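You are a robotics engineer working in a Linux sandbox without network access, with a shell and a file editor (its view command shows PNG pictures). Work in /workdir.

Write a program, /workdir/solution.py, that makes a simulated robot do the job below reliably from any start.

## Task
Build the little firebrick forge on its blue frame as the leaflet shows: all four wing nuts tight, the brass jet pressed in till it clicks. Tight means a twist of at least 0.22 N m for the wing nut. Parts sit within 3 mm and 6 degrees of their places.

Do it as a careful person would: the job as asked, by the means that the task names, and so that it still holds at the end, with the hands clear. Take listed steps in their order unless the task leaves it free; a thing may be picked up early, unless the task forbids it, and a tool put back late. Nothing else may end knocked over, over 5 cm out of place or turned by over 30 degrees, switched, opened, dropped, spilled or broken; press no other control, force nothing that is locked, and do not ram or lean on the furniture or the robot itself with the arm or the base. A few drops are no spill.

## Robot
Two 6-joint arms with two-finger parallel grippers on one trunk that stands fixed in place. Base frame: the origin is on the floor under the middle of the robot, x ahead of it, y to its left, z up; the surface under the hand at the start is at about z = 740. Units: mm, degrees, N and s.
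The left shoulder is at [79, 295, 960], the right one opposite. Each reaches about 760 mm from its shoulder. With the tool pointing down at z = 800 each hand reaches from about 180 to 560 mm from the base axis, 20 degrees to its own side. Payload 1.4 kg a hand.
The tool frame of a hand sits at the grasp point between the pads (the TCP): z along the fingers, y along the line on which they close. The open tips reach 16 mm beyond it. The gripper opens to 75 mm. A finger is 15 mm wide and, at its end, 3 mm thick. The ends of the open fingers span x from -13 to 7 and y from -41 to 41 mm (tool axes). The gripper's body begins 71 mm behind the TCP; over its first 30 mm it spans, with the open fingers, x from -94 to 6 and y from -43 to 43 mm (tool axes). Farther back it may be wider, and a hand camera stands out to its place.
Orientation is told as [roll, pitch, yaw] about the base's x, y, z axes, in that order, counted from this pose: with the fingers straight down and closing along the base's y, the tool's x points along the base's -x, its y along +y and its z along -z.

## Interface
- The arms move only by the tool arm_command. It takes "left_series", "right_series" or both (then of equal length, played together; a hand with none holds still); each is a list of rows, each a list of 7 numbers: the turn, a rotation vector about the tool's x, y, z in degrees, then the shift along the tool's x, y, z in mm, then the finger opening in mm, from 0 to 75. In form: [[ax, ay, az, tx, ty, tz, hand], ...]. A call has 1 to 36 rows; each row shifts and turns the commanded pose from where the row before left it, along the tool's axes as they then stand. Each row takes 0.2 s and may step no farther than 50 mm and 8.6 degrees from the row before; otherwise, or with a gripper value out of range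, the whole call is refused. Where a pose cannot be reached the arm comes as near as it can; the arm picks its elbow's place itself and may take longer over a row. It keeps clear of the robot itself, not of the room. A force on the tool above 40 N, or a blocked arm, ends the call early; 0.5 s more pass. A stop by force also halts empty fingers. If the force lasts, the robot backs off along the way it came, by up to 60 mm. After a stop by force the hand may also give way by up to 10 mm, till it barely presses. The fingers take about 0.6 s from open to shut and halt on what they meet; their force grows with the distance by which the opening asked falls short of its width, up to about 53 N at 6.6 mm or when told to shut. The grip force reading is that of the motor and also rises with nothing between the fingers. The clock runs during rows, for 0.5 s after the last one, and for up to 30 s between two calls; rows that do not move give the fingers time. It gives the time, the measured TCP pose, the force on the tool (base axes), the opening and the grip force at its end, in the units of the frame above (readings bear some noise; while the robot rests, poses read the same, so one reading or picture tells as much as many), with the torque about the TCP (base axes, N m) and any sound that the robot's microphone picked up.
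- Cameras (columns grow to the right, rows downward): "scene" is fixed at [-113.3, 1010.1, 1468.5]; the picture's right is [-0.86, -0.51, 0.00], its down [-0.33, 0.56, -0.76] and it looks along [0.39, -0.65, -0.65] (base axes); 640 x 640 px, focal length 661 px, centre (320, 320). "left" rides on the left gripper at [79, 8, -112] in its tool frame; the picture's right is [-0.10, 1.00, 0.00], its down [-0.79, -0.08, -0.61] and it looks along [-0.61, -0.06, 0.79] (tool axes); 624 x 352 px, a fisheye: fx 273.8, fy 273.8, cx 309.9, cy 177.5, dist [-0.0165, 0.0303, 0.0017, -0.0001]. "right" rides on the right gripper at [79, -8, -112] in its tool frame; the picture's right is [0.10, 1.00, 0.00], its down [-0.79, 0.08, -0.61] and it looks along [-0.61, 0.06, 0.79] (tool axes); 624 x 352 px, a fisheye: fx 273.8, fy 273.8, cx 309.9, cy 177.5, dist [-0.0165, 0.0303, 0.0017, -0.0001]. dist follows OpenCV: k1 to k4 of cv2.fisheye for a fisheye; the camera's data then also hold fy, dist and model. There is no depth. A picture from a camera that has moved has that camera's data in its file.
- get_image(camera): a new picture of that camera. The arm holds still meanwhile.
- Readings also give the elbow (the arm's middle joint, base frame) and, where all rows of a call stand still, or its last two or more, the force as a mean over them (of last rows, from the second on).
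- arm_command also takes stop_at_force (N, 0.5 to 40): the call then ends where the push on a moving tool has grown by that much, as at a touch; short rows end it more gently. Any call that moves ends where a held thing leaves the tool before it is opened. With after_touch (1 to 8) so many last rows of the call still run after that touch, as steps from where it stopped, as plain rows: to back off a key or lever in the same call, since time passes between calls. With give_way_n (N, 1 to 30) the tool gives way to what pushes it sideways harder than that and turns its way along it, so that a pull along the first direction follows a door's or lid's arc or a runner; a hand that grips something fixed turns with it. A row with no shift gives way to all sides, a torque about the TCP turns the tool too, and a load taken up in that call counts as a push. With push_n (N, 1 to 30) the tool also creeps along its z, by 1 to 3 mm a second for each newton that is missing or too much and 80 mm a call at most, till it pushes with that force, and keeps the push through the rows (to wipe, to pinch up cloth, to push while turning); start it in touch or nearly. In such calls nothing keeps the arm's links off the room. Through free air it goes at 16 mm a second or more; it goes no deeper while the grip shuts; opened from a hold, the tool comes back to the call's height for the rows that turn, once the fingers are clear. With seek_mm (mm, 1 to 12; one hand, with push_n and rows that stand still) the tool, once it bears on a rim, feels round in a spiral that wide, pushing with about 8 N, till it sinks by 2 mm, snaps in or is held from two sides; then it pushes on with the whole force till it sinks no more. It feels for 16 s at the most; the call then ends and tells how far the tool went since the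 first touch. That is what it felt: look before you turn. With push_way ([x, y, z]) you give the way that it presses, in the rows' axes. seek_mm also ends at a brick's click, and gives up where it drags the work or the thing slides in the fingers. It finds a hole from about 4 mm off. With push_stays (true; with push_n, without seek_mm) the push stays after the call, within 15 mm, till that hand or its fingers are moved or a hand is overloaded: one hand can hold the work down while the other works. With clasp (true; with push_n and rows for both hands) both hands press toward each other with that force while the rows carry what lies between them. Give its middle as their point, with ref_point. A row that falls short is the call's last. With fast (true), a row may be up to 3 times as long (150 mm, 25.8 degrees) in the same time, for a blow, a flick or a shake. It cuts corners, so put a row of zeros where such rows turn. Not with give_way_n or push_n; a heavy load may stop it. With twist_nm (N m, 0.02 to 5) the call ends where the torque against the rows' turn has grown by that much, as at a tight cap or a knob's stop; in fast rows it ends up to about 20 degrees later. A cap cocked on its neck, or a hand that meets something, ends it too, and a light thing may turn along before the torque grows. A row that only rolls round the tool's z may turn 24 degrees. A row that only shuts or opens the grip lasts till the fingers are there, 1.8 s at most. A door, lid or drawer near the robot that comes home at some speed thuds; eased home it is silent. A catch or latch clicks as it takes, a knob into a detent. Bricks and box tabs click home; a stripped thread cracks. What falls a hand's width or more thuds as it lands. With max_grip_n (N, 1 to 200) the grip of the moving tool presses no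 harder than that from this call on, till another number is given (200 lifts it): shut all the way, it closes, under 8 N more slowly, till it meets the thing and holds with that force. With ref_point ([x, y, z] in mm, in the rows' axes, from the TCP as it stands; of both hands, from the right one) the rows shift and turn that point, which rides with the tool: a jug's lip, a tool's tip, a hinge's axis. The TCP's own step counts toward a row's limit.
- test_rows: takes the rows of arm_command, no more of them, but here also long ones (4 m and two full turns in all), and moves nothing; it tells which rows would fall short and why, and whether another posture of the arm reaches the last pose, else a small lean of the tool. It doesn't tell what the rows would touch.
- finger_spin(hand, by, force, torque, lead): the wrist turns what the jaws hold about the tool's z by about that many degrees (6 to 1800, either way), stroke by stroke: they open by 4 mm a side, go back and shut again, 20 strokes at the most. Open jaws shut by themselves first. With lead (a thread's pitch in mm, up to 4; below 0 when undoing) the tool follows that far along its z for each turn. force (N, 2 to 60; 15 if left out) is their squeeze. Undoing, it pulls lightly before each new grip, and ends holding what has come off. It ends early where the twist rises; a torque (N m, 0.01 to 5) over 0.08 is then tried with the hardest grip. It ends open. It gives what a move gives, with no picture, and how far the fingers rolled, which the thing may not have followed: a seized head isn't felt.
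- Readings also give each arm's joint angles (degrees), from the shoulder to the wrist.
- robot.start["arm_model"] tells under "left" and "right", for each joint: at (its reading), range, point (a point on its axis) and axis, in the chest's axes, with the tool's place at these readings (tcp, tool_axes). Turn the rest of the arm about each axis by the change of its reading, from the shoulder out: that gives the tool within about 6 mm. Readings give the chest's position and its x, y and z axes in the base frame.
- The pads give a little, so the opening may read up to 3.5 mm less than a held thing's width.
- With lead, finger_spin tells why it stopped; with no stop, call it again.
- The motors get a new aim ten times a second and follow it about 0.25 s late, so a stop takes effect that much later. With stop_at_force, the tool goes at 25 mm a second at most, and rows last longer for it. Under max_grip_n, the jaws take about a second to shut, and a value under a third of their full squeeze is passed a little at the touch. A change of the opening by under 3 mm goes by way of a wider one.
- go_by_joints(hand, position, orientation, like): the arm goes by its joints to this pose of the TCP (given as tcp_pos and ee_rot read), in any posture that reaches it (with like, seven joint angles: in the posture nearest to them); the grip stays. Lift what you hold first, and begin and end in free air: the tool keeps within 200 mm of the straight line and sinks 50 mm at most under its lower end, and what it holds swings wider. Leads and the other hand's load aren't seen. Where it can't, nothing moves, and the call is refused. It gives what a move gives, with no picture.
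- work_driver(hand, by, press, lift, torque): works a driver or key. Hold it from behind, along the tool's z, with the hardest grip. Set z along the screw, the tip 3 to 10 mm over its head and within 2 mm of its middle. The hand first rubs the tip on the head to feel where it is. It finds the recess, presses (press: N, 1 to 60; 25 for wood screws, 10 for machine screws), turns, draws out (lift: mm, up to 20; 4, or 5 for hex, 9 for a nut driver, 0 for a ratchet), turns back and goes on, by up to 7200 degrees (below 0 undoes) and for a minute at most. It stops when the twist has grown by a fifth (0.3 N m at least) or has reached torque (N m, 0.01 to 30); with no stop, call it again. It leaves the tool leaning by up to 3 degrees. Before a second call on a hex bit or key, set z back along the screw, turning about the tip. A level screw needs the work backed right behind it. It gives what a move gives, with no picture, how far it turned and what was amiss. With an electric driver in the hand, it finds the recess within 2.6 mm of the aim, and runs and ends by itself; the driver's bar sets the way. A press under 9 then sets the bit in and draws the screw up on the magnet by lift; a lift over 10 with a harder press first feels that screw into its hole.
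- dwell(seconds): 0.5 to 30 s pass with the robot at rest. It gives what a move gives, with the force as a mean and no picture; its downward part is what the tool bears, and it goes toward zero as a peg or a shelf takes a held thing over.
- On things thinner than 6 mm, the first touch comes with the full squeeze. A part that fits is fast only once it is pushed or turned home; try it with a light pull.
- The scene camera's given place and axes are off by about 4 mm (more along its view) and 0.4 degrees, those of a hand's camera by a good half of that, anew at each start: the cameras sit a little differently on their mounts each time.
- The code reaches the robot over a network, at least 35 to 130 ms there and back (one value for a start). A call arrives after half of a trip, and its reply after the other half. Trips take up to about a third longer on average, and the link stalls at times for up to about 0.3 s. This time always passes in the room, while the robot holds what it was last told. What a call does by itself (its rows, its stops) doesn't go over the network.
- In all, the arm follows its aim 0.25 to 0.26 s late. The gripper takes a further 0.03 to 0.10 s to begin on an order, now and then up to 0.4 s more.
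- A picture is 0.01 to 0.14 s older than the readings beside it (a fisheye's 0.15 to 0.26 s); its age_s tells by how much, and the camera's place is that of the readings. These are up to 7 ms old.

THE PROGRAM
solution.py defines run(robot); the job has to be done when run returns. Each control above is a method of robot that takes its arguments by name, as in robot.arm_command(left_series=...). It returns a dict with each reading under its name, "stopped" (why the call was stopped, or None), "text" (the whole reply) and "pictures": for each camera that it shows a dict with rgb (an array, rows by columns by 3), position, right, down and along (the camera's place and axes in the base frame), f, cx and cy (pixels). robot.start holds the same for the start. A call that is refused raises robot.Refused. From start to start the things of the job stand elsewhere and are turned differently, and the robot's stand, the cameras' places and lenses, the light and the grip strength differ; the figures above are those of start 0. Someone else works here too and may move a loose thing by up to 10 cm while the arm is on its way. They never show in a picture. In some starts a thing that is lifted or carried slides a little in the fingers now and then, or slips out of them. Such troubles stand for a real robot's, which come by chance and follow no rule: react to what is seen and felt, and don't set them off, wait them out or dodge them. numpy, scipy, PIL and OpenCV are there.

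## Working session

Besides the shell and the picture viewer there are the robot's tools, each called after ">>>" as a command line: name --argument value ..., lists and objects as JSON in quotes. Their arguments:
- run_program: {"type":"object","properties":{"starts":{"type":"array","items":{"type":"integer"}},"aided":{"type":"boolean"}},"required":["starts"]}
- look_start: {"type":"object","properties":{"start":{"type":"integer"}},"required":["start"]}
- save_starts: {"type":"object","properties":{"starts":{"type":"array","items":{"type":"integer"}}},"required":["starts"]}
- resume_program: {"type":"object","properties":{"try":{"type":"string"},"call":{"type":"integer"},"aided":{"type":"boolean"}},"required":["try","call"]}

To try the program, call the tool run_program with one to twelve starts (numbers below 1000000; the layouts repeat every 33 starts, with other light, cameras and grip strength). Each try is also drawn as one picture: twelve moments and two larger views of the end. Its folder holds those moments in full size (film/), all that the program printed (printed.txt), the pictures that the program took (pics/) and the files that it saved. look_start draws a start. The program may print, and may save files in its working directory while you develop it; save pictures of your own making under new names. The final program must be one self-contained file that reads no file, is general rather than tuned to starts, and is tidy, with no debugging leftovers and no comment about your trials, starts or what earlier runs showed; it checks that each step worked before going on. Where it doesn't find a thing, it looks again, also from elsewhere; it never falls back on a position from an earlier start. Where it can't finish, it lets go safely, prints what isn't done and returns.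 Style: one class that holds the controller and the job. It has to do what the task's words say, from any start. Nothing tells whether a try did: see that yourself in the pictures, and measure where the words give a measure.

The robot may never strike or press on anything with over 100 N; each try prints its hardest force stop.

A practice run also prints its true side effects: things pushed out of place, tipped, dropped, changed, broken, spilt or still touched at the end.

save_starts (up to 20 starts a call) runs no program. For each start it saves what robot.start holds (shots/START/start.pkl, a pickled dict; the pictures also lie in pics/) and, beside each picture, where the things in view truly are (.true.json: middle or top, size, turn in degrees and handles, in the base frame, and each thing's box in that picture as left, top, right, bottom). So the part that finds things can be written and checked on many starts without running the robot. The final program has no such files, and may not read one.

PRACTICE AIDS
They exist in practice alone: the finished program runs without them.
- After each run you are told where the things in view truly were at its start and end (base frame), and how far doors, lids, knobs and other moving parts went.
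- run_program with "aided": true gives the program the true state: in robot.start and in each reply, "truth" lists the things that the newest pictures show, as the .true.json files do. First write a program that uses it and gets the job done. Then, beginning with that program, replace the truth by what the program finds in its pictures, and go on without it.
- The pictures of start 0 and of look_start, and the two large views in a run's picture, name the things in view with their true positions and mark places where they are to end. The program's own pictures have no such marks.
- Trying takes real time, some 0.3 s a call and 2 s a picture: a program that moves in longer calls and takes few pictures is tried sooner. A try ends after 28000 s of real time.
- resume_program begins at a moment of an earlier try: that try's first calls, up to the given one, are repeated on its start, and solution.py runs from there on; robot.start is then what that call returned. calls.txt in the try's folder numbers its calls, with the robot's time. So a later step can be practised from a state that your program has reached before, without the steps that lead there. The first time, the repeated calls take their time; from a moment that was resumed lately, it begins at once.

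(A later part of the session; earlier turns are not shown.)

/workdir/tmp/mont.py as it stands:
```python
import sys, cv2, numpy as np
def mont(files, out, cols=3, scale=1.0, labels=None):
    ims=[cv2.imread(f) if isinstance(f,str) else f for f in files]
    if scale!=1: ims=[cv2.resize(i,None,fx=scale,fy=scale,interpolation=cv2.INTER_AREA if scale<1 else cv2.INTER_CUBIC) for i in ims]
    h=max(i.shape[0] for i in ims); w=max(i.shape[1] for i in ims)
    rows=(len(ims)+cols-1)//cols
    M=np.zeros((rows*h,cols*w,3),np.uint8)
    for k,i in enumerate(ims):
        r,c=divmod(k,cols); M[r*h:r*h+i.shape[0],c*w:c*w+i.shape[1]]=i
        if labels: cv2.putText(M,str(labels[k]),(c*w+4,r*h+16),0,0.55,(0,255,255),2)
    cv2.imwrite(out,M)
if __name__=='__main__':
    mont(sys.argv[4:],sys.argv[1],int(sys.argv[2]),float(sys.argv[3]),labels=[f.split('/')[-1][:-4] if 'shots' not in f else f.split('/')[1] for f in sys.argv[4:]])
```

View /workdir/tmp/m.png

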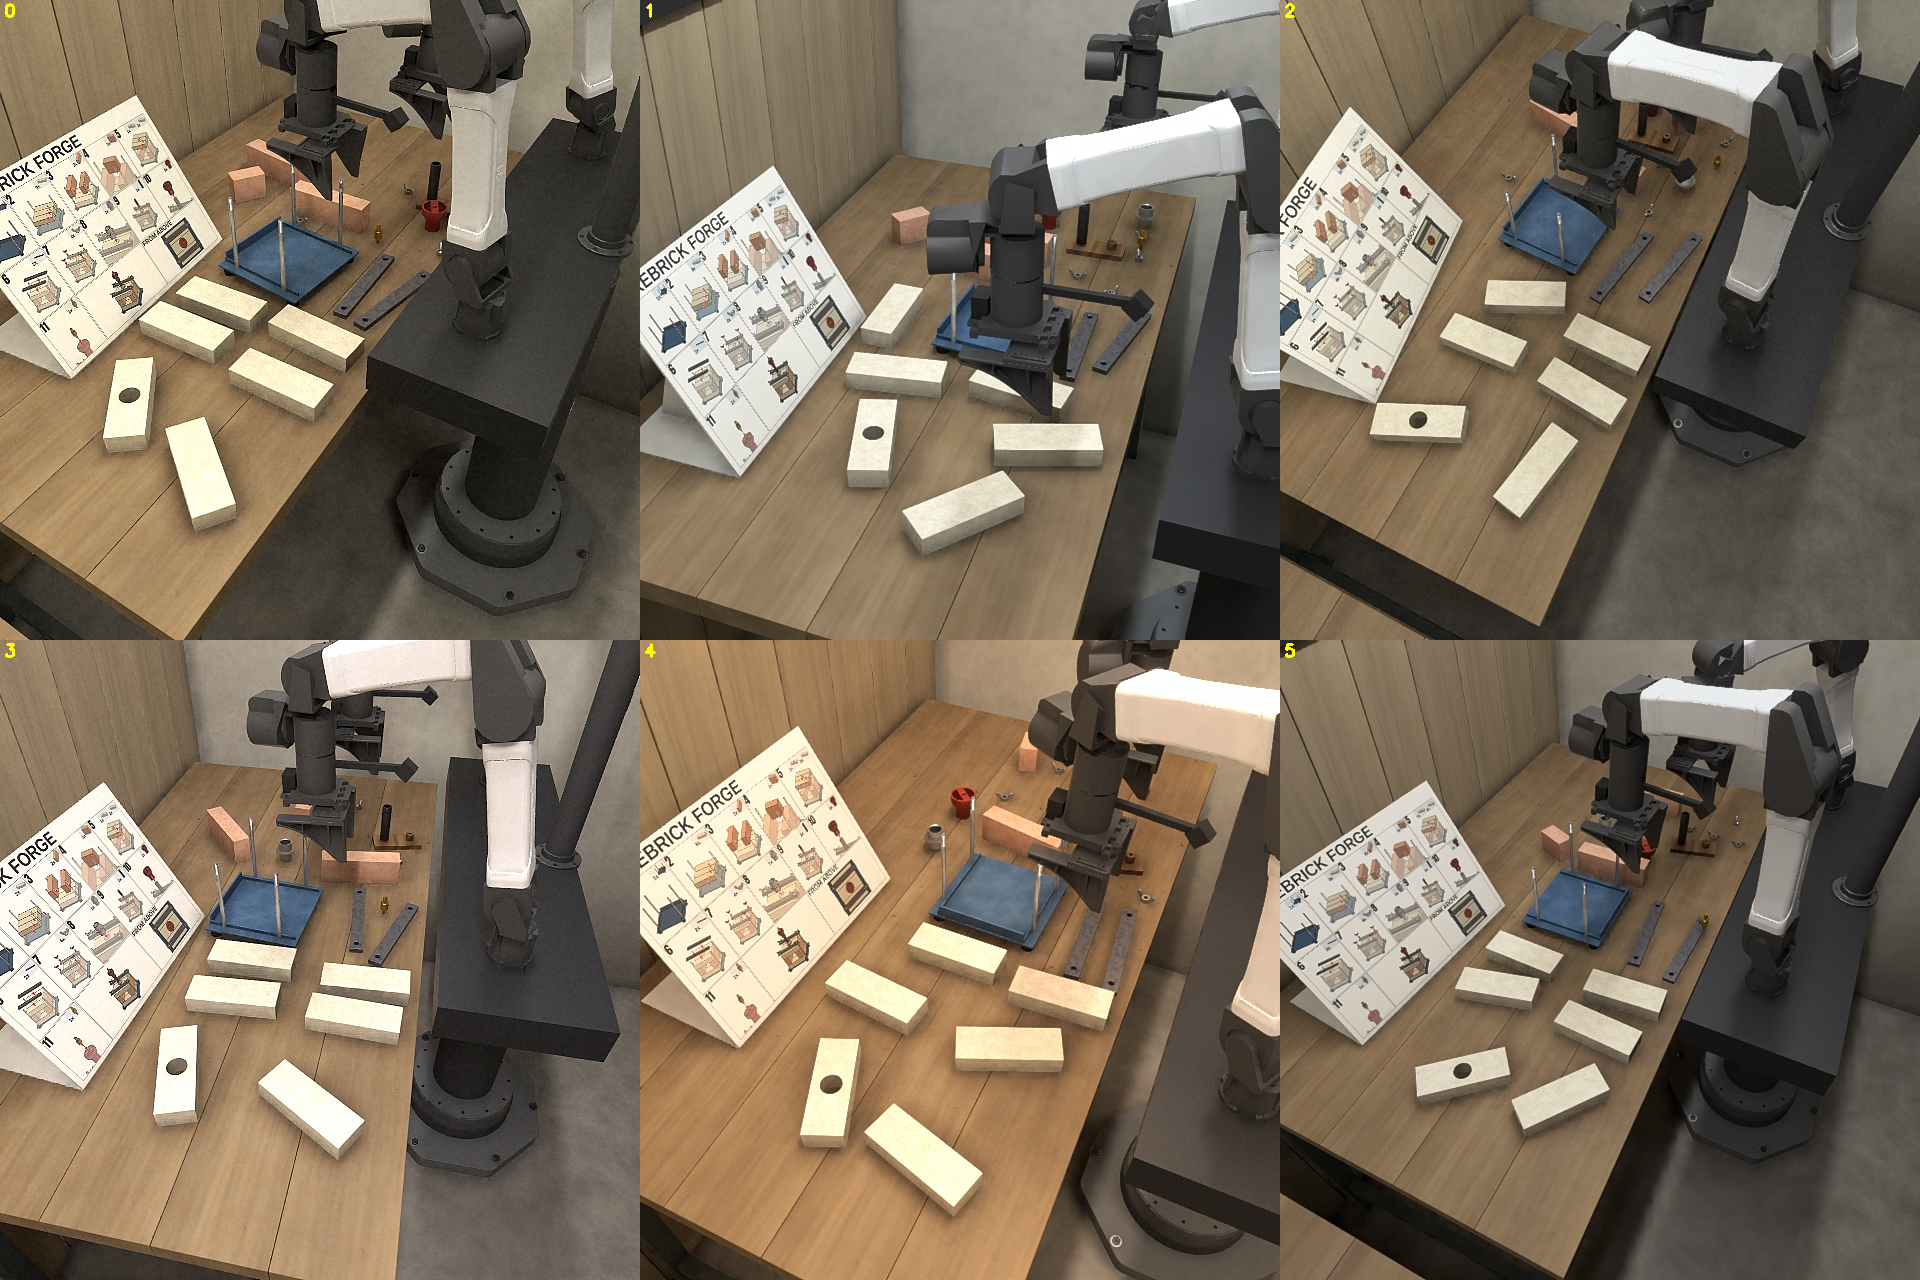

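```bash
cd /workdir; cat > tmp/a.py <<'E'
import pickle,numpy as np,cv2
d=pickle.load(open('shots/0/start.pkl','rb'))
p=d['pictures']['scene']
def ray(u,v): 
    r=p['along']+p['right']*(u-p['cx'])/p['f']+p['down']*(v-p['cy'])/p['f']; return r
for uv in [(70,377),(242,232)]:
    r=ray(*uv); print(p['position']+r*(742-p['position'][2])/r[2])
a=p['position']+ray(70,377)*(742-p['position'][2])/ray(70,377)[2]
b=p['position']+ray(242,232)*(742-p['position'][2])/ray(242,232)[2]
e=(b-a)/np.linalg.norm(b-a); r=ray(135,96)
t=(b-p['position'])@e/(r@e); print(p['position']+t*r)
E
python3 tmp/a.py; python3 - <<'E'
import cv2
i=cv2.imread('/workdir/shots/1/pics/000_scene.png')[160:480,0:230]
j=cv2.imread('/workdir/shots/4/pics/000_scene.png')[85:405,0:260]
import numpy as np
cv2.imwrite('/workdir/tmp/m.png',cv2.resize(np.hstack([i,j]),None,fx=3.5,fy=3.5,interpolation=cv2.INTER_CUBIC))
E
```

```text
[581.26802495 595.91064864 742.        ]
[593.3612181 132.3349413 742.       ]
[816.49301495 138.1557293  975.2598266 ]
```

View /workdir/tmp/m.png

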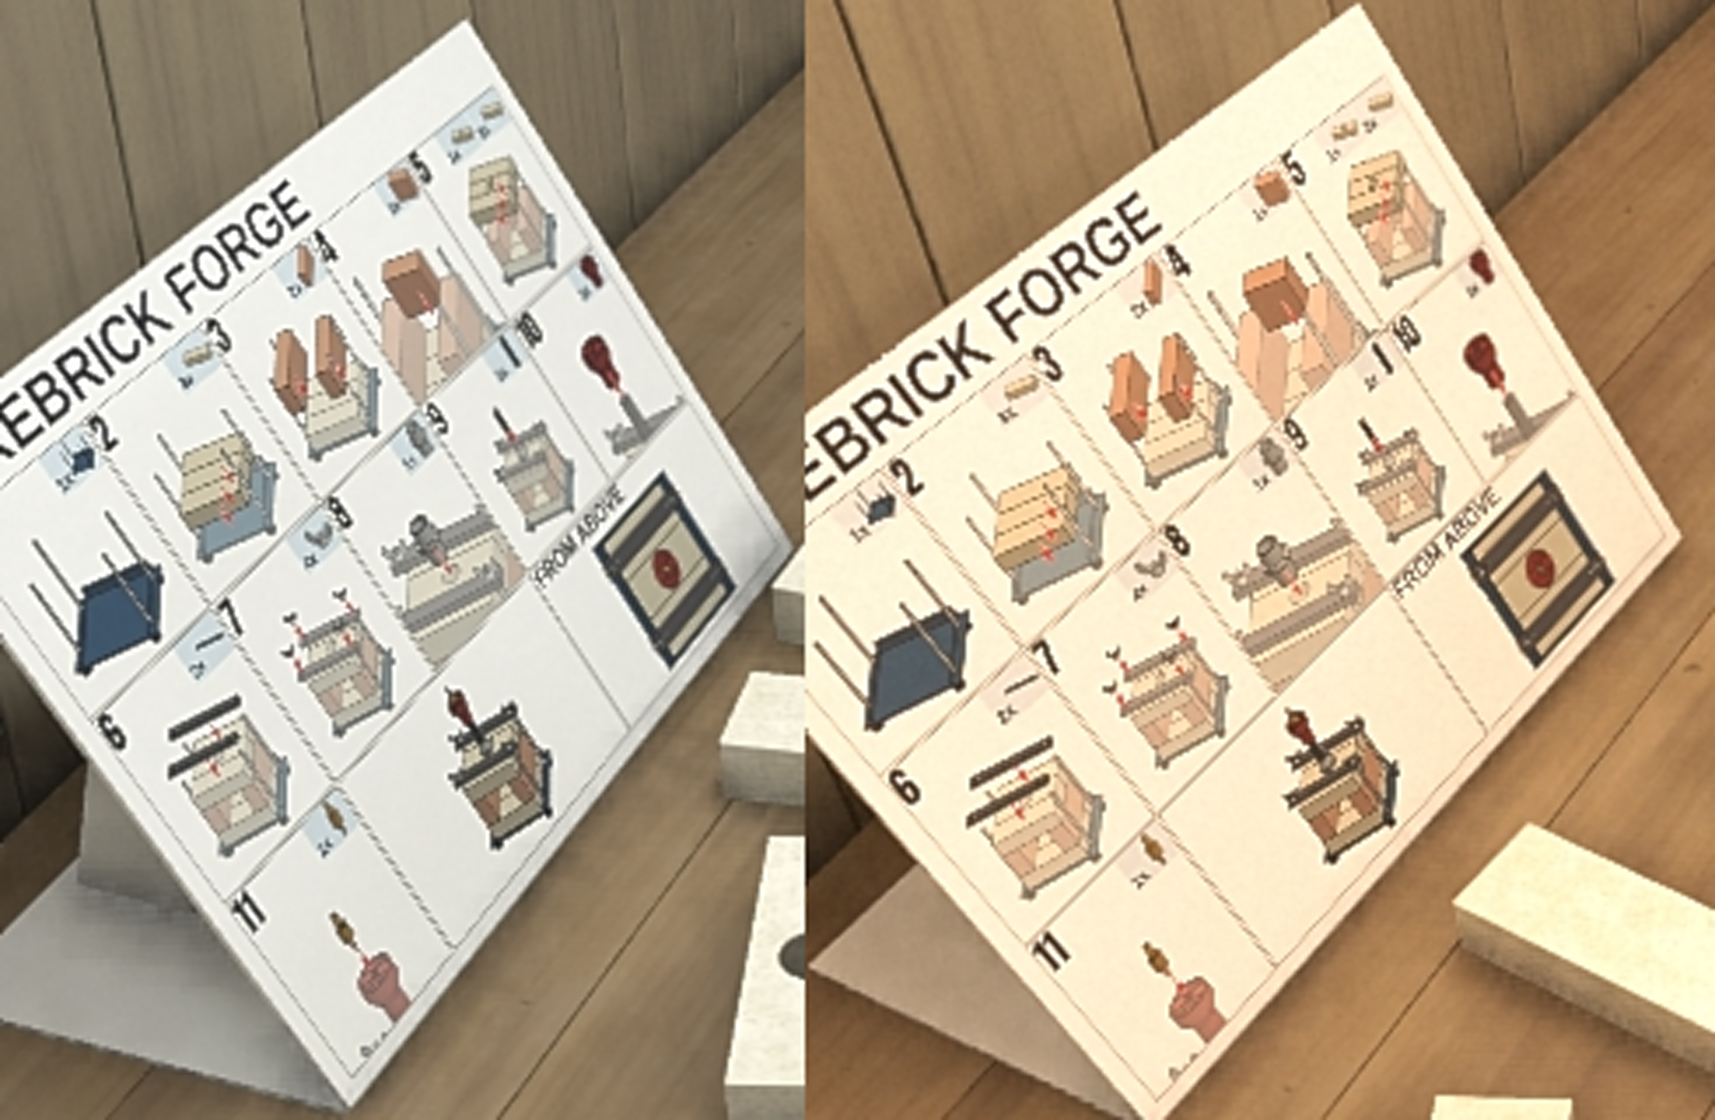

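```bash
cd /workdir; cat > solution.py <<'E'
import numpy as np, pickle, time, os
from scipy.spatial.transform import Rotation as Rot
R0=np.diag([-1.,1,-1])
def rot(rpy): return Rot.from_euler('xyz',rpy,degrees=True).as_matrix()@R0
def run(robot):
    s=robot.start
    print(os.getcwd(), list(s.keys()))
    print(s.get('truth'))
    def show(r,h='left'):
        print(r['time'],r[h+'_tcp_pos'],r[h+'_ee_rot'],r[h+'_ft_force'],r[h+'_joint angles'],r['stopped'],list(r['pictures'].keys()))
    t=time.time()
    r=robot.arm_command(left_series=[[0,0,0,0,0,0,75]]); show(r); print(r['text']); print(time.time()-t)
    r=robot.arm_command(left_series=[[0,0,0,0,0,0,75]]); show(r)
    for k in range(3):
        r=robot.arm_command(left_series=[[0,0,0,0,0,-20,75]]); show(r)
    for k in range(8):
        r=robot.arm_command(left_series=[[0,0,0,0,0,1,75]]); show(r)
    for k in range(8):
        r=robot.arm_command(left_series=[[0,0,0,0,1,0,75]]); show(r)
    for k in range(8):
        r=robot.arm_command(left_series=[[0,0,0,0,-1,0,75]]); show(r)
    for k in range(8):
        r=robot.arm_command(left_series=[[0,0,0,-1,0,0,75]]); show(r)
    for k in range(8):
        r=robot.arm_command(left_series=[[0,0,0,1,0,0,75]]); show(r)
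    print(time.time()-t)
    r=robot.test_rows(left_series=[[0,0,0,-100,0,0,75],[0,0,0,-300,0,0,75]]); print(r)
    r=robot.go_by_joints(hand='left',position=[500,400,1000],orientation=[0,0,0]); show(r); print(r['text'])
    r=robot.get_image(camera='left'); print(r['text'], r.keys(), r.get('truth'))
    print(time.time()-t)
    r=robot.dwell(seconds=1); print(r['text'])
E
```

```text
(no output)
```

>>> run_program --starts '[0]' --aided true

```text
start 0: the program crashed; ended at 37 s after 47 calls; force stops 0; side effects: none; picture: runs/003_start0/film.png
truly, at the start (base frame, mm): forge frame middle [450.0, 185.0, 822.0], turned -97.0 degrees; flat firebrick middle [299.0, 342.0, 756.0], turned -4.0 degrees; flat firebrick middle [479.0, 352.0, 756.0], turned 2.0 degrees; flat firebrick middle [291.0, 456.0, 756.0], turned 0.0 degrees; flat firebrick middle [485.0, 437.0, 756.0], turned 1.0 degrees; flat firebrick middle [295.0, 641.0, 756.0], turned -37.0 degrees; bored firebrick middle [455.0, 597.0, 756.0], turned -53.0 degrees; long firebrick middle [470.0, 5.0, 768.0], turned -91.0 degrees; clamp bar middle [237.0, 178.0, 745.0], turned -102.0 degrees; long firebrick middle [658.0, -92.0, 768.0], turned -102.0 degrees; clamp bar middle [301.0, 168.0, 745.0], turned -89.0 degrees; short firebrick middle [666.0, 16.0, 768.0], turned 56.0 degrees; burner nozzle middle [234.0, -286.0, 763.0], turned 97.0 degrees; burner pipe middle [311.0, -144.0, 796.0], turned -88.0 degrees; air bell middle [275.0, -69.0, 765.0], turned -64.0 degrees; wing nut middle [513.0, 49.0, 749.0], turned -1.0 degrees
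truly, at the end (base frame, mm): forge frame middle [450.0, 185.0, 822.0], turned -97.0 degrees; flat firebrick middle [299.0, 342.0, 756.0], turned -4.0 degrees; flat firebrick middle [479.0, 352.0, 756.0], turned 2.0 degrees; flat firebrick middle [291.0, 456.0, 756.0], turned 0.0 degrees; flat firebrick middle [485.0, 437.0, 756.0], turned 1.0 degrees; flat firebrick middle [295.0, 641.0, 756.0], turned -37.0 degrees; bored firebrick middle [455.0, 597.0, 756.0], turned -53.0 degrees; long firebrick middle [470.0, 5.0, 768.0], turned -91.0 degrees; clamp bar middle [237.0, 178.0, 745.0], turned -102.0 degrees; long firebrick middle [658.0, -92.0, 768.0], turned -102.0 degrees; clamp bar middle [301.0, 168.0, 745.0], turned -89.0 degrees; short firebrick middle [666.0, 16.0, 768.0], turned 56.0 degrees; burner nozzle middle [234.0, -286.0, 763.0], turned 97.0 degrees; burner pipe middle [311.0, -144.0, 796.0], turned -88.0 degrees; air bell middle [275.0, -69.0, 765.0], turned -64.0 degrees; wing nut middle [513.0, 49.0, 749.0], turned -1.0 degrees
me': 'flat firebrick', 'centre': [291.0, 456.0, 756.0], 'size': [150.0, 55.0, 32.0], 'yaw': 0.0, 'tilt': 0, 'foot_top_z': [740.0, 772.0]}, {'name': 'flat firebrick', 'centre': [485.0, 437.0, 756.0], 'size': [150.0, 55.0, 32.0], 'yaw': 1.0, 'tilt': 0, 'foot_top_z': [740.0, 772.0]}, {'name': 'flat firebrick', 'centre': [295.0, 641.0, 756.0], 'size': [150.0, 55.0, 32.0], 'yaw': -37.0, 'tilt': 0, 'foot_top_z': [740.0, 772.0]}, {'name': 'bored firebrick', 'centre': [455.0, 597.0, 756.0], 'size': [150.0, 55.0, 32.0], 'yaw': -53.0, 'tilt': 0, 'foot_top_z': [740.0, 772.0]}, {'name': 'long firebrick', 'centre': [470.0, 5.0, 768.0], 'size': [38.0, 165.0, 57.0], 'yaw': -91.0, 'tilt': 0, 'foot_top_z': [740.0, 797.0]}, {'name': 'clamp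 bar', 'centre': [237.0, 178.0, 745.0], 'size': [194.0, 25.0, 10.0], 'yaw': -102.0, 'tilt': 0, 'foot_top_z': [740.0, 750.0]}, {'name': 'long firebrick', 'centre': [658.0, -92.0, 768.0], 'size': [38.0, 165.0, 57.0], 'yaw': -102.0, 'tilt': 0, 'foot_top_z': [740.0, 797.0]}, {'name': 'clamp bar', 'centre': [301.0, 168.0, 745.0], 'size': [194.0, 25.0, 10.0], 'yaw': -89.0, 'tilt': 0, 'foot_top_z': [740.0, 750.0]}, {'name': 'short firebrick', 'centre': [666.0, 16.0, 768.0], 'size': [70.0, 38.0, 56.0], 'yaw': 56.0, 'tilt': 0, 'foot_top_z': [740.0, 796.0]}, {'name': 'burner nozzle', 'centre': [234.0, -286.0, 763.0], 'size': [39.0, 39.0, 46.0], 'yaw': 97.0, 'tilt': 0, 'foot_top_z': [740.0, 786.0]}, {'name': 'burner pipe', 'centre': [311.0, -144.0, 796.0], 'size': [21.0, 21.0, 85.0], 'yaw': -88.0, 'tilt': 0, 'foot_top_z': [754.0, 839.0]}, {'name': 'air bell', 'centre': [275.0, -69.0, 765.0], 'size': [46.0, 46.0, 50.0], 'yaw': -64.0, 'tilt': 0, 'foot_top_z': [740.0, 790.0]}, {'name': 'wing nut', 'centre': [513.0, 49.0, 749.0], 'size': [37.0, 15.0, 17.0], 'yaw': -1.0, 'tilt': 0, 'foot_top_z': [740.0, 757.0]}], 'pictures': {}}
Traceback (most recent call last):
  File "solution.py", line 28, in run
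    r=robot.go_by_joints(hand='left',position=[500,400,1000],orientation=[0,0,0]); show(r); print(r['text'])
Refused: it found no way there; nothing moved
```

```bash
cd /workdir; ls -R runs/003_start0 | head -40; cut -c1-330 runs/003_start0/printed.txt | head -90; head -5 runs/003_start0/calls.txt
```

```text
runs/003_start0:
calls.txt
film
film.png
pics
printed.txt
solution.py

runs/003_start0/film:
00_0s.png
01_6s.png
02_6s.png
03_11s.png
04_17s.png
05_17s.png
06_23s.png
07_23s.png
08_29s.png
09_34s.png
10_34s.png
11_37s.png

runs/003_start0/pics:
000_left.json
000_left.png
000_right.json
000_right.png
000_scene.json
000_scene.png
/workdir/runs/003_start0 ['stopped', 'text', 'time', 'left_tcp_pos', 'left_ee_rot', 'left_ft_force', 'left_torque', 'left_opening', 'left_gripper_force', 'left_joint angles', 'left_elbow', 'right_tcp_pos', 'right_ee_rot', 'right_ft_force', 'right_torque', 'right_opening', 'right_gripper_force', 'right_joint angles', 'right_elbow
[{'name': 'forge frame', 'centre': [450.0, 185.0, 822.0], 'size': [190.0, 180.0, 164.0], 'yaw': -97.0, 'tilt': 0, 'foot_top_z': [740.0, 904.0]}, {'name': 'flat firebrick', 'centre': [299.0, 342.0, 756.0], 'size': [150.0, 55.0, 32.0], 'yaw': -4.0, 'tilt': 0, 'foot_top_z': [740.0, 772.0]}, {'name': 'flat firebrick', 'centre': [479
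0.8 [323.6, 224.6, 975.1] [0.0, 0.1, -0.1] [0.3, 0.5, -0.3] [13.8, 9.8, 0.0, 95.0, 75.3, 89.9, 13.7] None []
time: 0.8
left_tcp_pos: [323.6, 224.6, 975.1]
left_ee_rot: [0.0, 0.1, -0.1]
left_ft_force: [0.3, 0.5, -0.3]
left_mean force: [0.19, 0.39, 0.13]
left_torque: [0.01, 0.03, 0.02]
left_opening: 74.9
left_gripper_force: 0.0
left_joint angles: [13.8, 9.8, 0.0, 95.0, 75.3, 89.9, 13.7]
left_elbow: [123.1, 283.9, 1219.9]
right_tcp_pos: [265.1, -55.7, 976.3]
right_ee_rot: [-0.2, 0.4, 0.2]
right_ft_force: [-0.3, 0.0, -0.5]
right_mean force: [0.05, -0.08, -0.61]
right_torque: [-0.02, 0.01, 0.0]
right_opening: 74.9
right_gripper_force: 0.0
right_joint angles: [44.4, 17.3, 0.0, 85.5, 77.6, 89.8, 44.2]
right_elbow: [130.1, -230.8, 1212.1]
left joints allow a turn about the tool's z of: [140.0, -110.0]
chest position: [0.0, -0.1, 959.9]
chest axes: [[1.0, 0.0, 0.0], [0.0, 1.0, 0.0], [0.0, 0.0, 1.0]]
0.6769907474517822
1.6 [323.6, 224.6, 975.1] [0.0, 0.1, -0.1] [0.0, 0.1, 0.3] [13.8, 9.8, 0.0, 95.0, 75.3, 89.9, 13.7] None []
2.4 [323.2, 224.2, 993.3] [0.0, 0.2, -0.2] [-1.1, 1.3, -1.6] [13.8, 9.8, 0.0, 90.8, 79.5, 89.9, 13.7] None []
3.2 [323.7, 224.7, 1015.2] [-0.1, -0.1, -0.1] [-4.5, 0.8, -2.7] [13.7, 10.1, 0.0, 85.5, 84.2, 89.9, 13.6] None []
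4.0 [323.5, 224.5, 1028.9] [-0.1, -0.1, -0.2] [-3.5, 1.2, -1.8] [13.8, 10.7, 0.0, 81.6, 87.6, 89.9, 13.6] None []
4.9 [323.5, 224.4, 1029.0] [-0.1, -0.1, -0.2] [-1.5, 1.0, -1.4] [13.8, 10.7, 0.0, 81.6, 87.5, 89.9, 13.6] None []
5.7 [323.7, 224.6, 1028.9] [-0.1, -0.2, -0.1] [1.3, -0.8, 1.4] [13.7, 10.7, 0.0, 81.7, 87.5, 89.9, 13.6] None []
6.5 [323.9, 224.7, 1028.6] [-0.1, -0.2, -0.1] [0.4, 0.8, 0.8] [13.7, 10.7, 0.0, 81.8, 87.4, 89.9, 13.6] None []
7.3 [323.6, 224.6, 1026.9] [-0.1, 0.0, -0.1] [0.4, -0.2, 1.6] [13.7, 10.7, 0.0, 82.2, 87.1, 89.9, 13.6] None []
8.1 [323.5, 224.5, 1026.9] [-0.1, 0.0, -0.1] [1.7, 0.2, 1.4] [13.8, 10.7, 0.0, 82.2, 87.1, 89.9, 13.6] None []
8.9 [324.0, 224.9, 1025.2] [-0.1, 0.0, -0.1] [1.4, -1.4, 1.7] [13.7, 10.6, 0.0, 82.6, 86.7, 89.9, 13.6] None []
9.8 [323.9, 224.7, 1023.7] [-0.1, 0.0, -0.1] [1.7, -0.4, 0.8] [13.7, 10.6, 0.0, 83.0, 86.4, 89.9, 13.6] None []
10.6 [324.1, 224.7, 1023.5] [-0.1, 0.0, -0.1] [1.5, 0.3, 1.7] [13.7, 10.6, 0.0, 83.0, 86.3, 89.9, 13.6] None []
11.4 [323.8, 225.4, 1022.9] [0.0, 0.1, 0.0] [1.2, -0.2, 0.8] [13.6, 10.6, 0.0, 83.2, 86.3, 89.9, 13.6] None []
12.2 [324.2, 225.5, 1021.4] [0.0, 0.1, 0.0] [3.9, -0.1, 2.2] [13.6, 10.6, 0.0, 83.5, 86.0, 89.9, 13.5] None []
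13.0 [323.8, 226.2, 1020.4] [0.0, 0.3, 0.0] [0.6, -0.8, 0.6] [13.4, 10.6, 0.0, 83.7, 85.9, 89.9, 13.5] None []
13.9 [324.0, 227.1, 1020.8] [0.0, 0.3, 0.0] [-0.2, -0.5, 0.9] [13.3, 10.6, 0.0, 83.7, 85.9, 89.9, 13.3] None []
14.7 [324.3, 228.3, 1020.8] [0.0, 0.3, 0.1] [1.3, -0.4, 1.0] [13.1, 10.6, 0.0, 83.7, 85.9, 89.9, 13.1] None []
15.5 [324.2, 229.0, 1020.6] [0.0, 0.3, 0.1] [4.0, -1.5, 2.3] [12.9, 10.6, 0.0, 83.8, 85.9, 89.9, 13.0] None []
16.3 [324.4, 230.3, 1020.4] [0.0, 0.3, 0.1] [2.2, -1.5, 1.0] [12.7, 10.6, 0.0, 83.8, 85.9, 89.9, 12.8] None []
17.1 [324.7, 231.3, 1020.3] [0.0, 0.3, 0.1] [2.0, -1.3, 1.4] [12.5, 10.6, 0.0, 83.8, 85.9, 89.9, 12.6] None []
18.0 [324.6, 231.0, 1020.3] [0.0, 0.3, 0.1] [3.5, -2.0, 2.8] [12.6, 10.6, 0.0, 83.8, 85.9, 89.9, 12.6] None []
18.8 [324.1, 230.2, 1020.4] [0.0, 0.4, 0.0] [2.0, 0.1, 1.0] [12.7, 10.6, 0.0, 83.8, 85.9, 89.9, 12.6] None []
19.6 [324.0, 229.7, 1020.3] [0.0, 0.4, -0.1] [2.0, -0.5, 0.5] [12.8, 10.6, 0.0, 83.8, 85.9, 89.9, 12.7] None []
20.4 [324.0, 229.7, 1020.3] [0.0, 0.4, -0.2] [0.5, 1.1, -0.2] [12.8, 10.6, 0.0, 83.8, 85.9, 89.9, 12.7] None []
21.2 [324.2, 228.5, 1020.2] [0.0, 0.3, -0.2] [0.1, 0.8, 0.7] [13.0, 10.6, 0.0, 83.8, 85.9, 89.9, 12.8] None []
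22.1 [323.7, 227.5, 1020.4] [0.0, 0.3, -0.3] [0.4, 0.2, 0.3] [13.3, 10.6, 0.0, 83.8, 85.9, 89.9, 13.0] None []
22.9 [323.5, 226.5, 1020.1] [0.0, 0.3, -0.3] [-0.3, 0.3, 0.8] [13.5, 10.6, 0.0, 83.8, 85.9, 89.9, 13.2] None []
23.7 [323.4, 225.4, 1020.0] [0.0, 0.3, -0.3] [0.3, 0.4, 0.2] [13.6, 10.6, 0.0, 83.8, 85.9, 89.9, 13.3] None []
24.6 [323.5, 225.7, 1020.0] [0.0, 0.4, -0.2] [0.0, 1.0, -0.4] [13.6, 10.6, 0.0, 83.8, 85.9, 89.9, 13.3] None []
25.4 [323.5, 225.5, 1020.1] [0.0, 0.4, -0.3] [-1.6, 0.3, -1.4] [13.6, 10.6, 0.0, 83.8, 85.9, 89.9, 13.3] None []
26.2 [323.8, 225.7, 1020.2] [0.0, 0.3, -0.2] [-1.9, -0.8, -1.7] [13.6, 10.7, 0.0, 83.7, 85.9, 89.9, 13.3] None []
27.0 [324.8, 225.3, 1020.6] [0.0, 0.2, -0.3] [-2.8, 1.0, -1.9] [13.6, 10.9, 0.0, 83.4, 85.9, 89.9, 13.3] None []
27.8 [326.5, 225.5, 1021.0] [-0.1, 0.1, -0.1] [-4.5, 1.6, -3.3] [13.4, 11.1, 0.0, 83.0, 86.0, 89.9, 13.3] None []
28.7 [327.7, 224.9, 1020.9] [-0.1, 0.0, -0.2] [-3.9, 0.0, -1.0] [13.5, 11.4, 0.0, 82.6, 86.0, 89.9, 13.3] None []
29.5 [328.6, 225.2, 1021.2] [-0.1, 0.0, -0.1] [-2.9, 0.2, -2.9] [13.4, 11.5, 0.0, 82.4, 86.0, 89.9, 13.3] None []
30.3 [330.0, 225.0, 1020.5] [-0.1, 0.1, -0.1] [-4.7, 0.9, -2.9] [13.4, 11.9, 0.0, 82.1, 86.0, 89.9, 13.3] None []
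31.1 [329.9, 224.8, 1020.6] [-0.1, 0.0, -0.1] [-1.8, 0.7, -0.1] [13.5, 11.9, 0.0, 82.1, 86.0, 89.9, 13.3] None []
31.9 [329.9, 224.6, 1020.6] [-0.1, 0.0, -0.2] [-0.3, -0.4, -0.5] [13.5, 11.9, 0.0, 82.2, 86.0, 89.9, 13.3] None []
32.7 [329.9, 224.4, 1020.7] [-0.1, 0.0, -0.2] [0.0, 0.1, 0.6] [13.6, 11.9, 0.0, 82.2, 86.0, 89.9, 13.3] None []
33.6 [329.6, 224.5, 1020.5] [-0.1, 0.1, -0.2] [2.5, -0.2, -0.2] [13.5, 11.8, 0.0, 82.3, 86.0, 89.9, 13.3] None []
34.4 [328.3, 224.5, 1019.9] [0.0, 0.3, -0.3] [2.8, -0.8, 1.8] [13.6, 11.7, 0.0, 82.6, 86.0, 89.9, 13.3] None []
35.2 [328.1, 224.4, 1019.7] [0.0, 0.3, -0.3] [2.3, -0.4, 1.5] [13.6, 11.7, 0.0, 82.6, 86.0, 89.9, 13.3] None []
36.0 [326.7, 225.1, 1019.2] [0.0, 0.4, -0.2] [2.8, -0.7, 2.2] [13.6, 11.5, 0.0, 83.0, 86.0, 89.9, 13.3] None []
36.8 [325.2, 225.0, 1019.7] [0.0, 0.5, -0.3] [2.3, -0.5, 1.0] [13.6, 11.2, 0.0, 83.3, 86.0, 89.9, 13.3] None []
33.17025709152222
{'stopped': None, 'text': 'left hand would fall short: row 1, 2 (row 1: joint 4 at its end (1 is at the shoulder); short by 60.0 mm and 0.0 degrees; no clear posture reaches the last pose from here)', 'left hand would fall short': 'row 1, 2 (row 1: joint 4 at its end (1 is at the shoulder); short by 60.0 mm and 0.0 degrees; no c
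Traceback (most recent call last):
  File "solution.py", line 28, in run
    r=robot.go_by_joints(hand='left',position=[500,400,1000],orientation=[0,0,0]); show(r); print(r['text'])
Refused: it found no way there; nothing moved
1 0.8 s arm_command
2 1.6 s arm_command
3 2.4 s arm_command
4 3.2 s arm_command
5 4.0 s arm_command
```

```bash
cd /workdir; mkdir -p dev; cat > dev/kin.py <<'E'
import numpy as np
from scipy.spatial.transform import Rotation as Rot
DOWN=np.diag([-1.,1,-1])
def rot(rpy): return Rot.from_euler('xyz',rpy,degrees=True).as_matrix()@DOWN
def rpy(R): return Rot.from_matrix(R@DOWN).as_euler('xyz',degrees=True)
def skew(a): return np.array([[0,-a[2],a[1]],[a[2],0,-a[0]],[-a[1],a[0],0]])
def expm(w):
    t=np.linalg.norm(w)
    if t<1e-12: return np.eye(3)
    K=skew(np.asarray(w)/t); return np.eye(3)+np.sin(t)*K+(1-np.cos(t))*K@K
def logm(R): return Rot.from_matrix(R).as_rotvec()
IDX=[0,1,3,4,5,6]
class Arm:
    def __init__(s,start,h):
        m=start['arm_model'][h]; c=np.array(start['chest position'])
        s.at=np.array(m['at'])[IDX]; s.range=np.array(m['range'])[IDX]
        s.pt=np.array(m['point'])[IDX]+c; s.ax=np.array(m['axis'])[IDX]; s.ax/=np.linalg.norm(s.ax,axis=1)[:,None]
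        s.tcp=np.array(m['tcp'])+c; s.R=Rot.from_matrix(np.array(m['tool_axes']).T).as_matrix()
    def fk(s,q,full=False):
        R=np.eye(3); t=np.zeros(3); P=[];A=[]
        for i in range(6):
            P.append(R@s.pt[i]+t); A.append(R@s.ax[i])
            Ri=expm(s.ax[i]*np.radians(q[i]-s.at[i])); t=t+R@(s.pt[i]-Ri@s.pt[i]); R=R@Ri
        if full: return R@s.tcp+t,R@s.R,np.array(P),np.array(A)
        return R@s.tcp+t,R@s.R
    def ik(s,p,R,q=None):
        q=s.at.copy() if q is None else np.array(q,float)
        for it in range(60):
            pp,RR,P,A=s.fk(q,True)
            e=np.r_[p-pp,200*logm(R@RR.T)]
            if np.linalg.norm(e)<.02: break
            J=np.vstack([np.cross(A,pp-P).T,200*A.T])
            d=np.degrees(np.linalg.solve(J.T@J+25*np.eye(6),J.T@e)); d*=min(1,20/np.abs(d).max())
            q=q+d
        return q,np.linalg.norm(e),min((q-s.range[:,0]).min(),(s.range[:,1]-q).min())
E
cat > tmp/a.py <<'E'
import sys; sys.path.insert(0,'dev')
from kin import *; import pickle,json
d=pickle.load(open('shots/0/start.pkl','rb'))
a=Arm(d,'left')
print(a.fk([13.8, 10.7, 81.6, 87.6, 89.9, 13.6]))
for pitch,yaw in [(0,0),(0,90),(-10,0),(-20,0),(-30,0),(-45,0),(-60,0),(-90,0)]:
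    o=[]
    for r in range(150,800,50):
        zs=[z for z in range(740,1250,10) if (lambda k:k[1]<.1 and k[2]>0.5)(a.ik(np.array([60+r,300,z]),rot([0,pitch,yaw])))]
        o.append(f'{r}:{zs[0]}-{zs[-1]}' if zs else f'{r}:-')
    print(pitch,yaw,' '.join(o))
from collections import defaultdict
D=defaultdict(list)
for s in range(33):
    d=pickle.load(open(f'shots/{s}/start.pkl','rb'))
    T=json.load(open(f'shots/{s}/pics/000_scene.true.json'))['things']
    for t in T:
        c=np.array(t['centre']); rl=np.hypot(c[0]-60,c[1]-300); rr=np.hypot(c[0]-60,c[1]+300)
        D[t['name']].append((c[0],c[1],rl,rr,t['yaw'],t['foot_top_z'][0],*t['size']))
    f=D['forge frame'][-1]; print(s,np.round(f),len(T),d['arm_model']['left']['point'][0],d['pictures']['scene']['position'])
for k,v in D.items(): print(k,np.round(np.min(v,0)),np.round(np.max(v,0)))
E
python3 tmp/a.py
```

```text
(array([ 323.39216713,  224.23886934, 1029.08423393]), array([[-0.99999265,  0.00360066,  0.00131396],
       [ 0.0035979 ,  0.99999134, -0.00209293],
       [-0.00132148, -0.00208819, -0.99999695]]))
0 0 150:740-1020 200:740-1030 250:740-1030 300:740-1020 350:740-1000 400:740-960 450:740-900 500:- 550:- 600:- 650:- 700:- 750:-
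0 90 150:740-1000 200:740-1020 250:740-1030 300:740-1030 350:740-1010 400:740-990 450:740-950 500:740-880 550:- 600:- 650:- 700:- 750:-
-10 0 150:740-1040 200:740-1060 250:740-1070 300:740-1060 350:740-1050 400:740-1020 450:740-980 500:740-900 550:- 600:- 650:- 700:- 750:-
-20 0 150:740-1080 200:740-1100 250:740-1110 300:740-1110 350:740-1100 400:740-1080 450:740-1040 500:740-990 550:740-880 600:- 650:- 700:- 750:-
-30 0 150:810-1110 200:740-1140 250:740-1150 300:740-1150 350:740-1150 400:740-1130 450:740-1100 500:740-1050 550:740-980 600:740-860 650:- 700:- 750:-
-45 0 150:850-1180 200:840-1210 250:740-1220 300:740-1230 350:740-1220 400:740-1210 450:740-1180 500:740-1140 550:740-1090 600:740-1020 650:740-910 700:- 750:-
-60 0 150:960-1240 200:890-1240 250:880-1240 300:780-1240 350:740-1240 400:740-1240 450:740-1240 500:740-1220 550:740-1180 600:740-1130 650:740-1060 700:740-950 750:-
-90 0 150:1130-1240 200:1080-1240 250:1010-1240 300:1000-1240 350:940-1240 400:930-1240 450:910-1240 500:880-1240 550:830-1240 600:740-1240 650:740-1240 700:740-1180 750:760-1070
0 [450. 185. 407. 622. -97. 740. 190. 180. 164.] 16 [60.0, 300.0, -40.9] [-113.3 1010.1 1468.5]
1 [479. -22. 528. 503. -94. 740. 190. 180. 164.] 16 [60.0, 300.0, -40.9] [ 150.9 1166.3 1590.5]
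2 [476. 150. 442. 613. -94. 740. 190. 180. 164.] 16 [60.0, 300.0, -40.9] [  99.   802.4 1668.2]
3 [494. 139. 463. 617. -95. 740. 190. 180. 164.] 16 [60.0, 300.0, -40.9] [ 233.5  965.5 1426.7]
4 [494.  -2. 529. 526.  -1. 740. 190. 180. 164.] 16 [60.0, 300.0, -40.9] [ 192.7  832.1 1562.2]
5 [480. 174. 438. 633.  91. 740. 190. 180. 164.] 16 [60.0, 300.0, -40.9] [  76.2  931.7 1563. ]
6 [485.  -1. 521. 520. -87. 740. 190. 180. 164.] 16 [60.0, 300.0, -40.9] [ 174.8 -505.2 1733.4]
7 [450.  94. 441. 554. -97. 740. 190. 180. 164.] 16 [60.0, 300.0, -40.9] [ -64.4 1275.  1617.8]
8 [488.  68. 487. 564. -91. 740. 190. 180. 164.] 16 [60.0, 300.0, -40.9] [ 229.7  871.7 1551.9]
9 [451.   1. 492. 493. -79. 740. 190. 180. 164.] 16 [60.0, 300.0, -40.9] [-287.1 -533.5 1505.3]
10 [524. 179. 480. 667. -92. 740. 190. 180. 164.] 16 [60.0, 300.0, -40.9] [ -30.6  790.2 1519.2]
11 [ 607.   24.  613.  636. -170.  740.  190.  180.  164.] 16 [60.0, 300.0, -40.9] [ -79.4 1336.2 1985.5]
12 [447.  22. 477. 503. -98. 740. 190. 180. 164.] 16 [60.0, 300.0, -40.9] [ 141.8  814.2 1532.2]
13 [526.  31. 538. 572. -78. 740. 190. 180. 164.] 16 [60.0, 300.0, -40.9] [   2.  1426.3 1968.7]
14 [433. 135. 408. 573. -89. 740. 190. 180. 164.] 16 [60.0, 300.0, -40.9] [  39.6 1225.6 1612.5]
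15 [500.  62. 500. 570. -80. 740. 190. 180. 164.] 16 [60.0, 300.0, -40.9] [  17.6 1184.7 1626. ]
16 [ 478.  192.  432.  646. -172.  740.  190.  180.  164.] 16 [60.0, 300.0, -40.9] [ 135.1  990.5 1491.8]
17 [477. 104. 461. 581. 169. 740. 190. 180. 164.] 16 [60.0, 300.0, -40.9] [  -9.2 1275.4 1607.9]
18 [434.  -9. 485. 474. -93. 740. 190. 180. 164.] 16 [60.0, 300.0, -40.9] [  -8.9 -235.  2209.2]
19 [446.  73. 448. 537. 104. 740. 190. 180. 164.] 16 [60.0, 300.0, -40.9] [ 187.8  782.8 1594.2]
20 [529. -31. 574. 541. 146. 740. 190. 180. 164.] 16 [60.0, 300.0, -40.9] [ 269.9  808.8 1498.4]
21 [532.  56. 531. 591. -89. 740. 190. 180. 164.] 16 [60.0, 300.0, -40.9] [ 310.1  942.3 1509.4]
22 [501.  41. 511. 557.  -4. 740. 190. 180. 164.] 16 [60.0, 300.0, -40.9] [ 123.5 1230.1 1650.2]
23 [507. -14. 546. 531.  80. 740. 190. 180. 164.] 16 [60.0, 300.0, -40.9] [-295.4 -515.1 1972.1]
24 [ 582.   36.  585.  621. -106.  740.  190.  180.  164.] 16 [60.0, 300.0, -40.9] [  12.3  820.2 1984.9]
25 [485.  70. 483. 563. -90. 740. 190. 180. 164.] 16 [60.0, 300.0, -40.9] [ -83.5  287.2 2180.2]
26 [425. 144. 397. 575. -89. 740. 190. 180. 164.] 16 [60.0, 300.0, -40.9] [ 121.   804.8 1624.3]
27 [476. 149. 443. 612. -91. 740. 190. 180. 164.] 16 [60.0, 300.0, -40.9] [ 383.4  998.9 1471.4]
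28 [374. -13. 443. 425. -91. 740. 190. 180. 164.] 16 [60.0, 300.0, -40.9] [ 122.1  221.1 1892.9]
29 [494. -15. 536. 519. -84. 740. 190. 180. 164.] 16 [60.0, 300.0, -40.9] [ 225.   702.8 1562.1]
30 [469. 147. 437. 606. -84. 740. 190. 180. 164.] 16 [60.0, 300.0, -40.9] [ 134.2 -468.4 1767.4]
31 [ 440.  180.  398.  612. -102.  740.  190.  180.  164.] 16 [60.0, 300.0, -40.9] [-110.6 -339.3 1745.6]
32 [479.  63. 481. 554. -92. 740. 190. 180. 164.] 16 [60.0, 300.0, -40.9] [ -56.3  -59.7 2190.9]
forge frame [ 374.  -31.  397.  425. -172.  740.  190.  180.  164.] [607. 192. 613. 667. 169. 740. 190. 180. 164.]
flat firebrick [ 235.  -23.  177.  491. -179.  740.  150.   55.   32.] [668. 641. 676. 974. 178. 740. 150.  55.  32.]
bored firebrick [ 374.  239.  378.  714. -139.  740.  150.   55.   32.] [ 659.  648.  615. 1032.  167.  740.  150.   55.   32.]
long firebrick [ 275. -414.  424.  224. -179.  740.   38.  165.   57.] [757. 113. 868. 754. 180. 740.  38. 165.  57.]
clamp bar [ 204. -209.  199.  214. -105.  740.  194.   25.   10.] [457. 189. 545. 565. 101. 740. 194.  25.  10.]
short firebrick [ 323. -535.  439.  269. -179.  740.   70.   38.   56.] [753.  43. 933. 696. 157. 740.  70.  38.  56.]
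burner nozzle [ 234. -501.  348.  175. -178.  740.   39.   39.   46.] [749.  44. 881. 700. 167. 740.  39.  39.  46.]
burner pipe [ 291. -370.  510.  246. -111.  754.   21.   21.   85.] [ 482. -142.  760.  423.  -65.  754.   21.   21.   85.]
air bell [ 249. -526.  427.  189. -175.  740.   46.   46.   50.] [664. -49. 967. 610. 177. 740.  46.  46.  50.]
wing nut [ 224. -395.  401.  188. -169.  740.   37.   15.   17.] [608.  49. 817. 572. 178. 740.  37.  15.  17.]
```

```bash
cd /workdir; python3 tmp/mont.py tmp/m.png 4 0.75 shots/{6,9,11,13,18,20,23,24,25,28,31,32}/pics/000_scene.png
```

```text
(no output)
```

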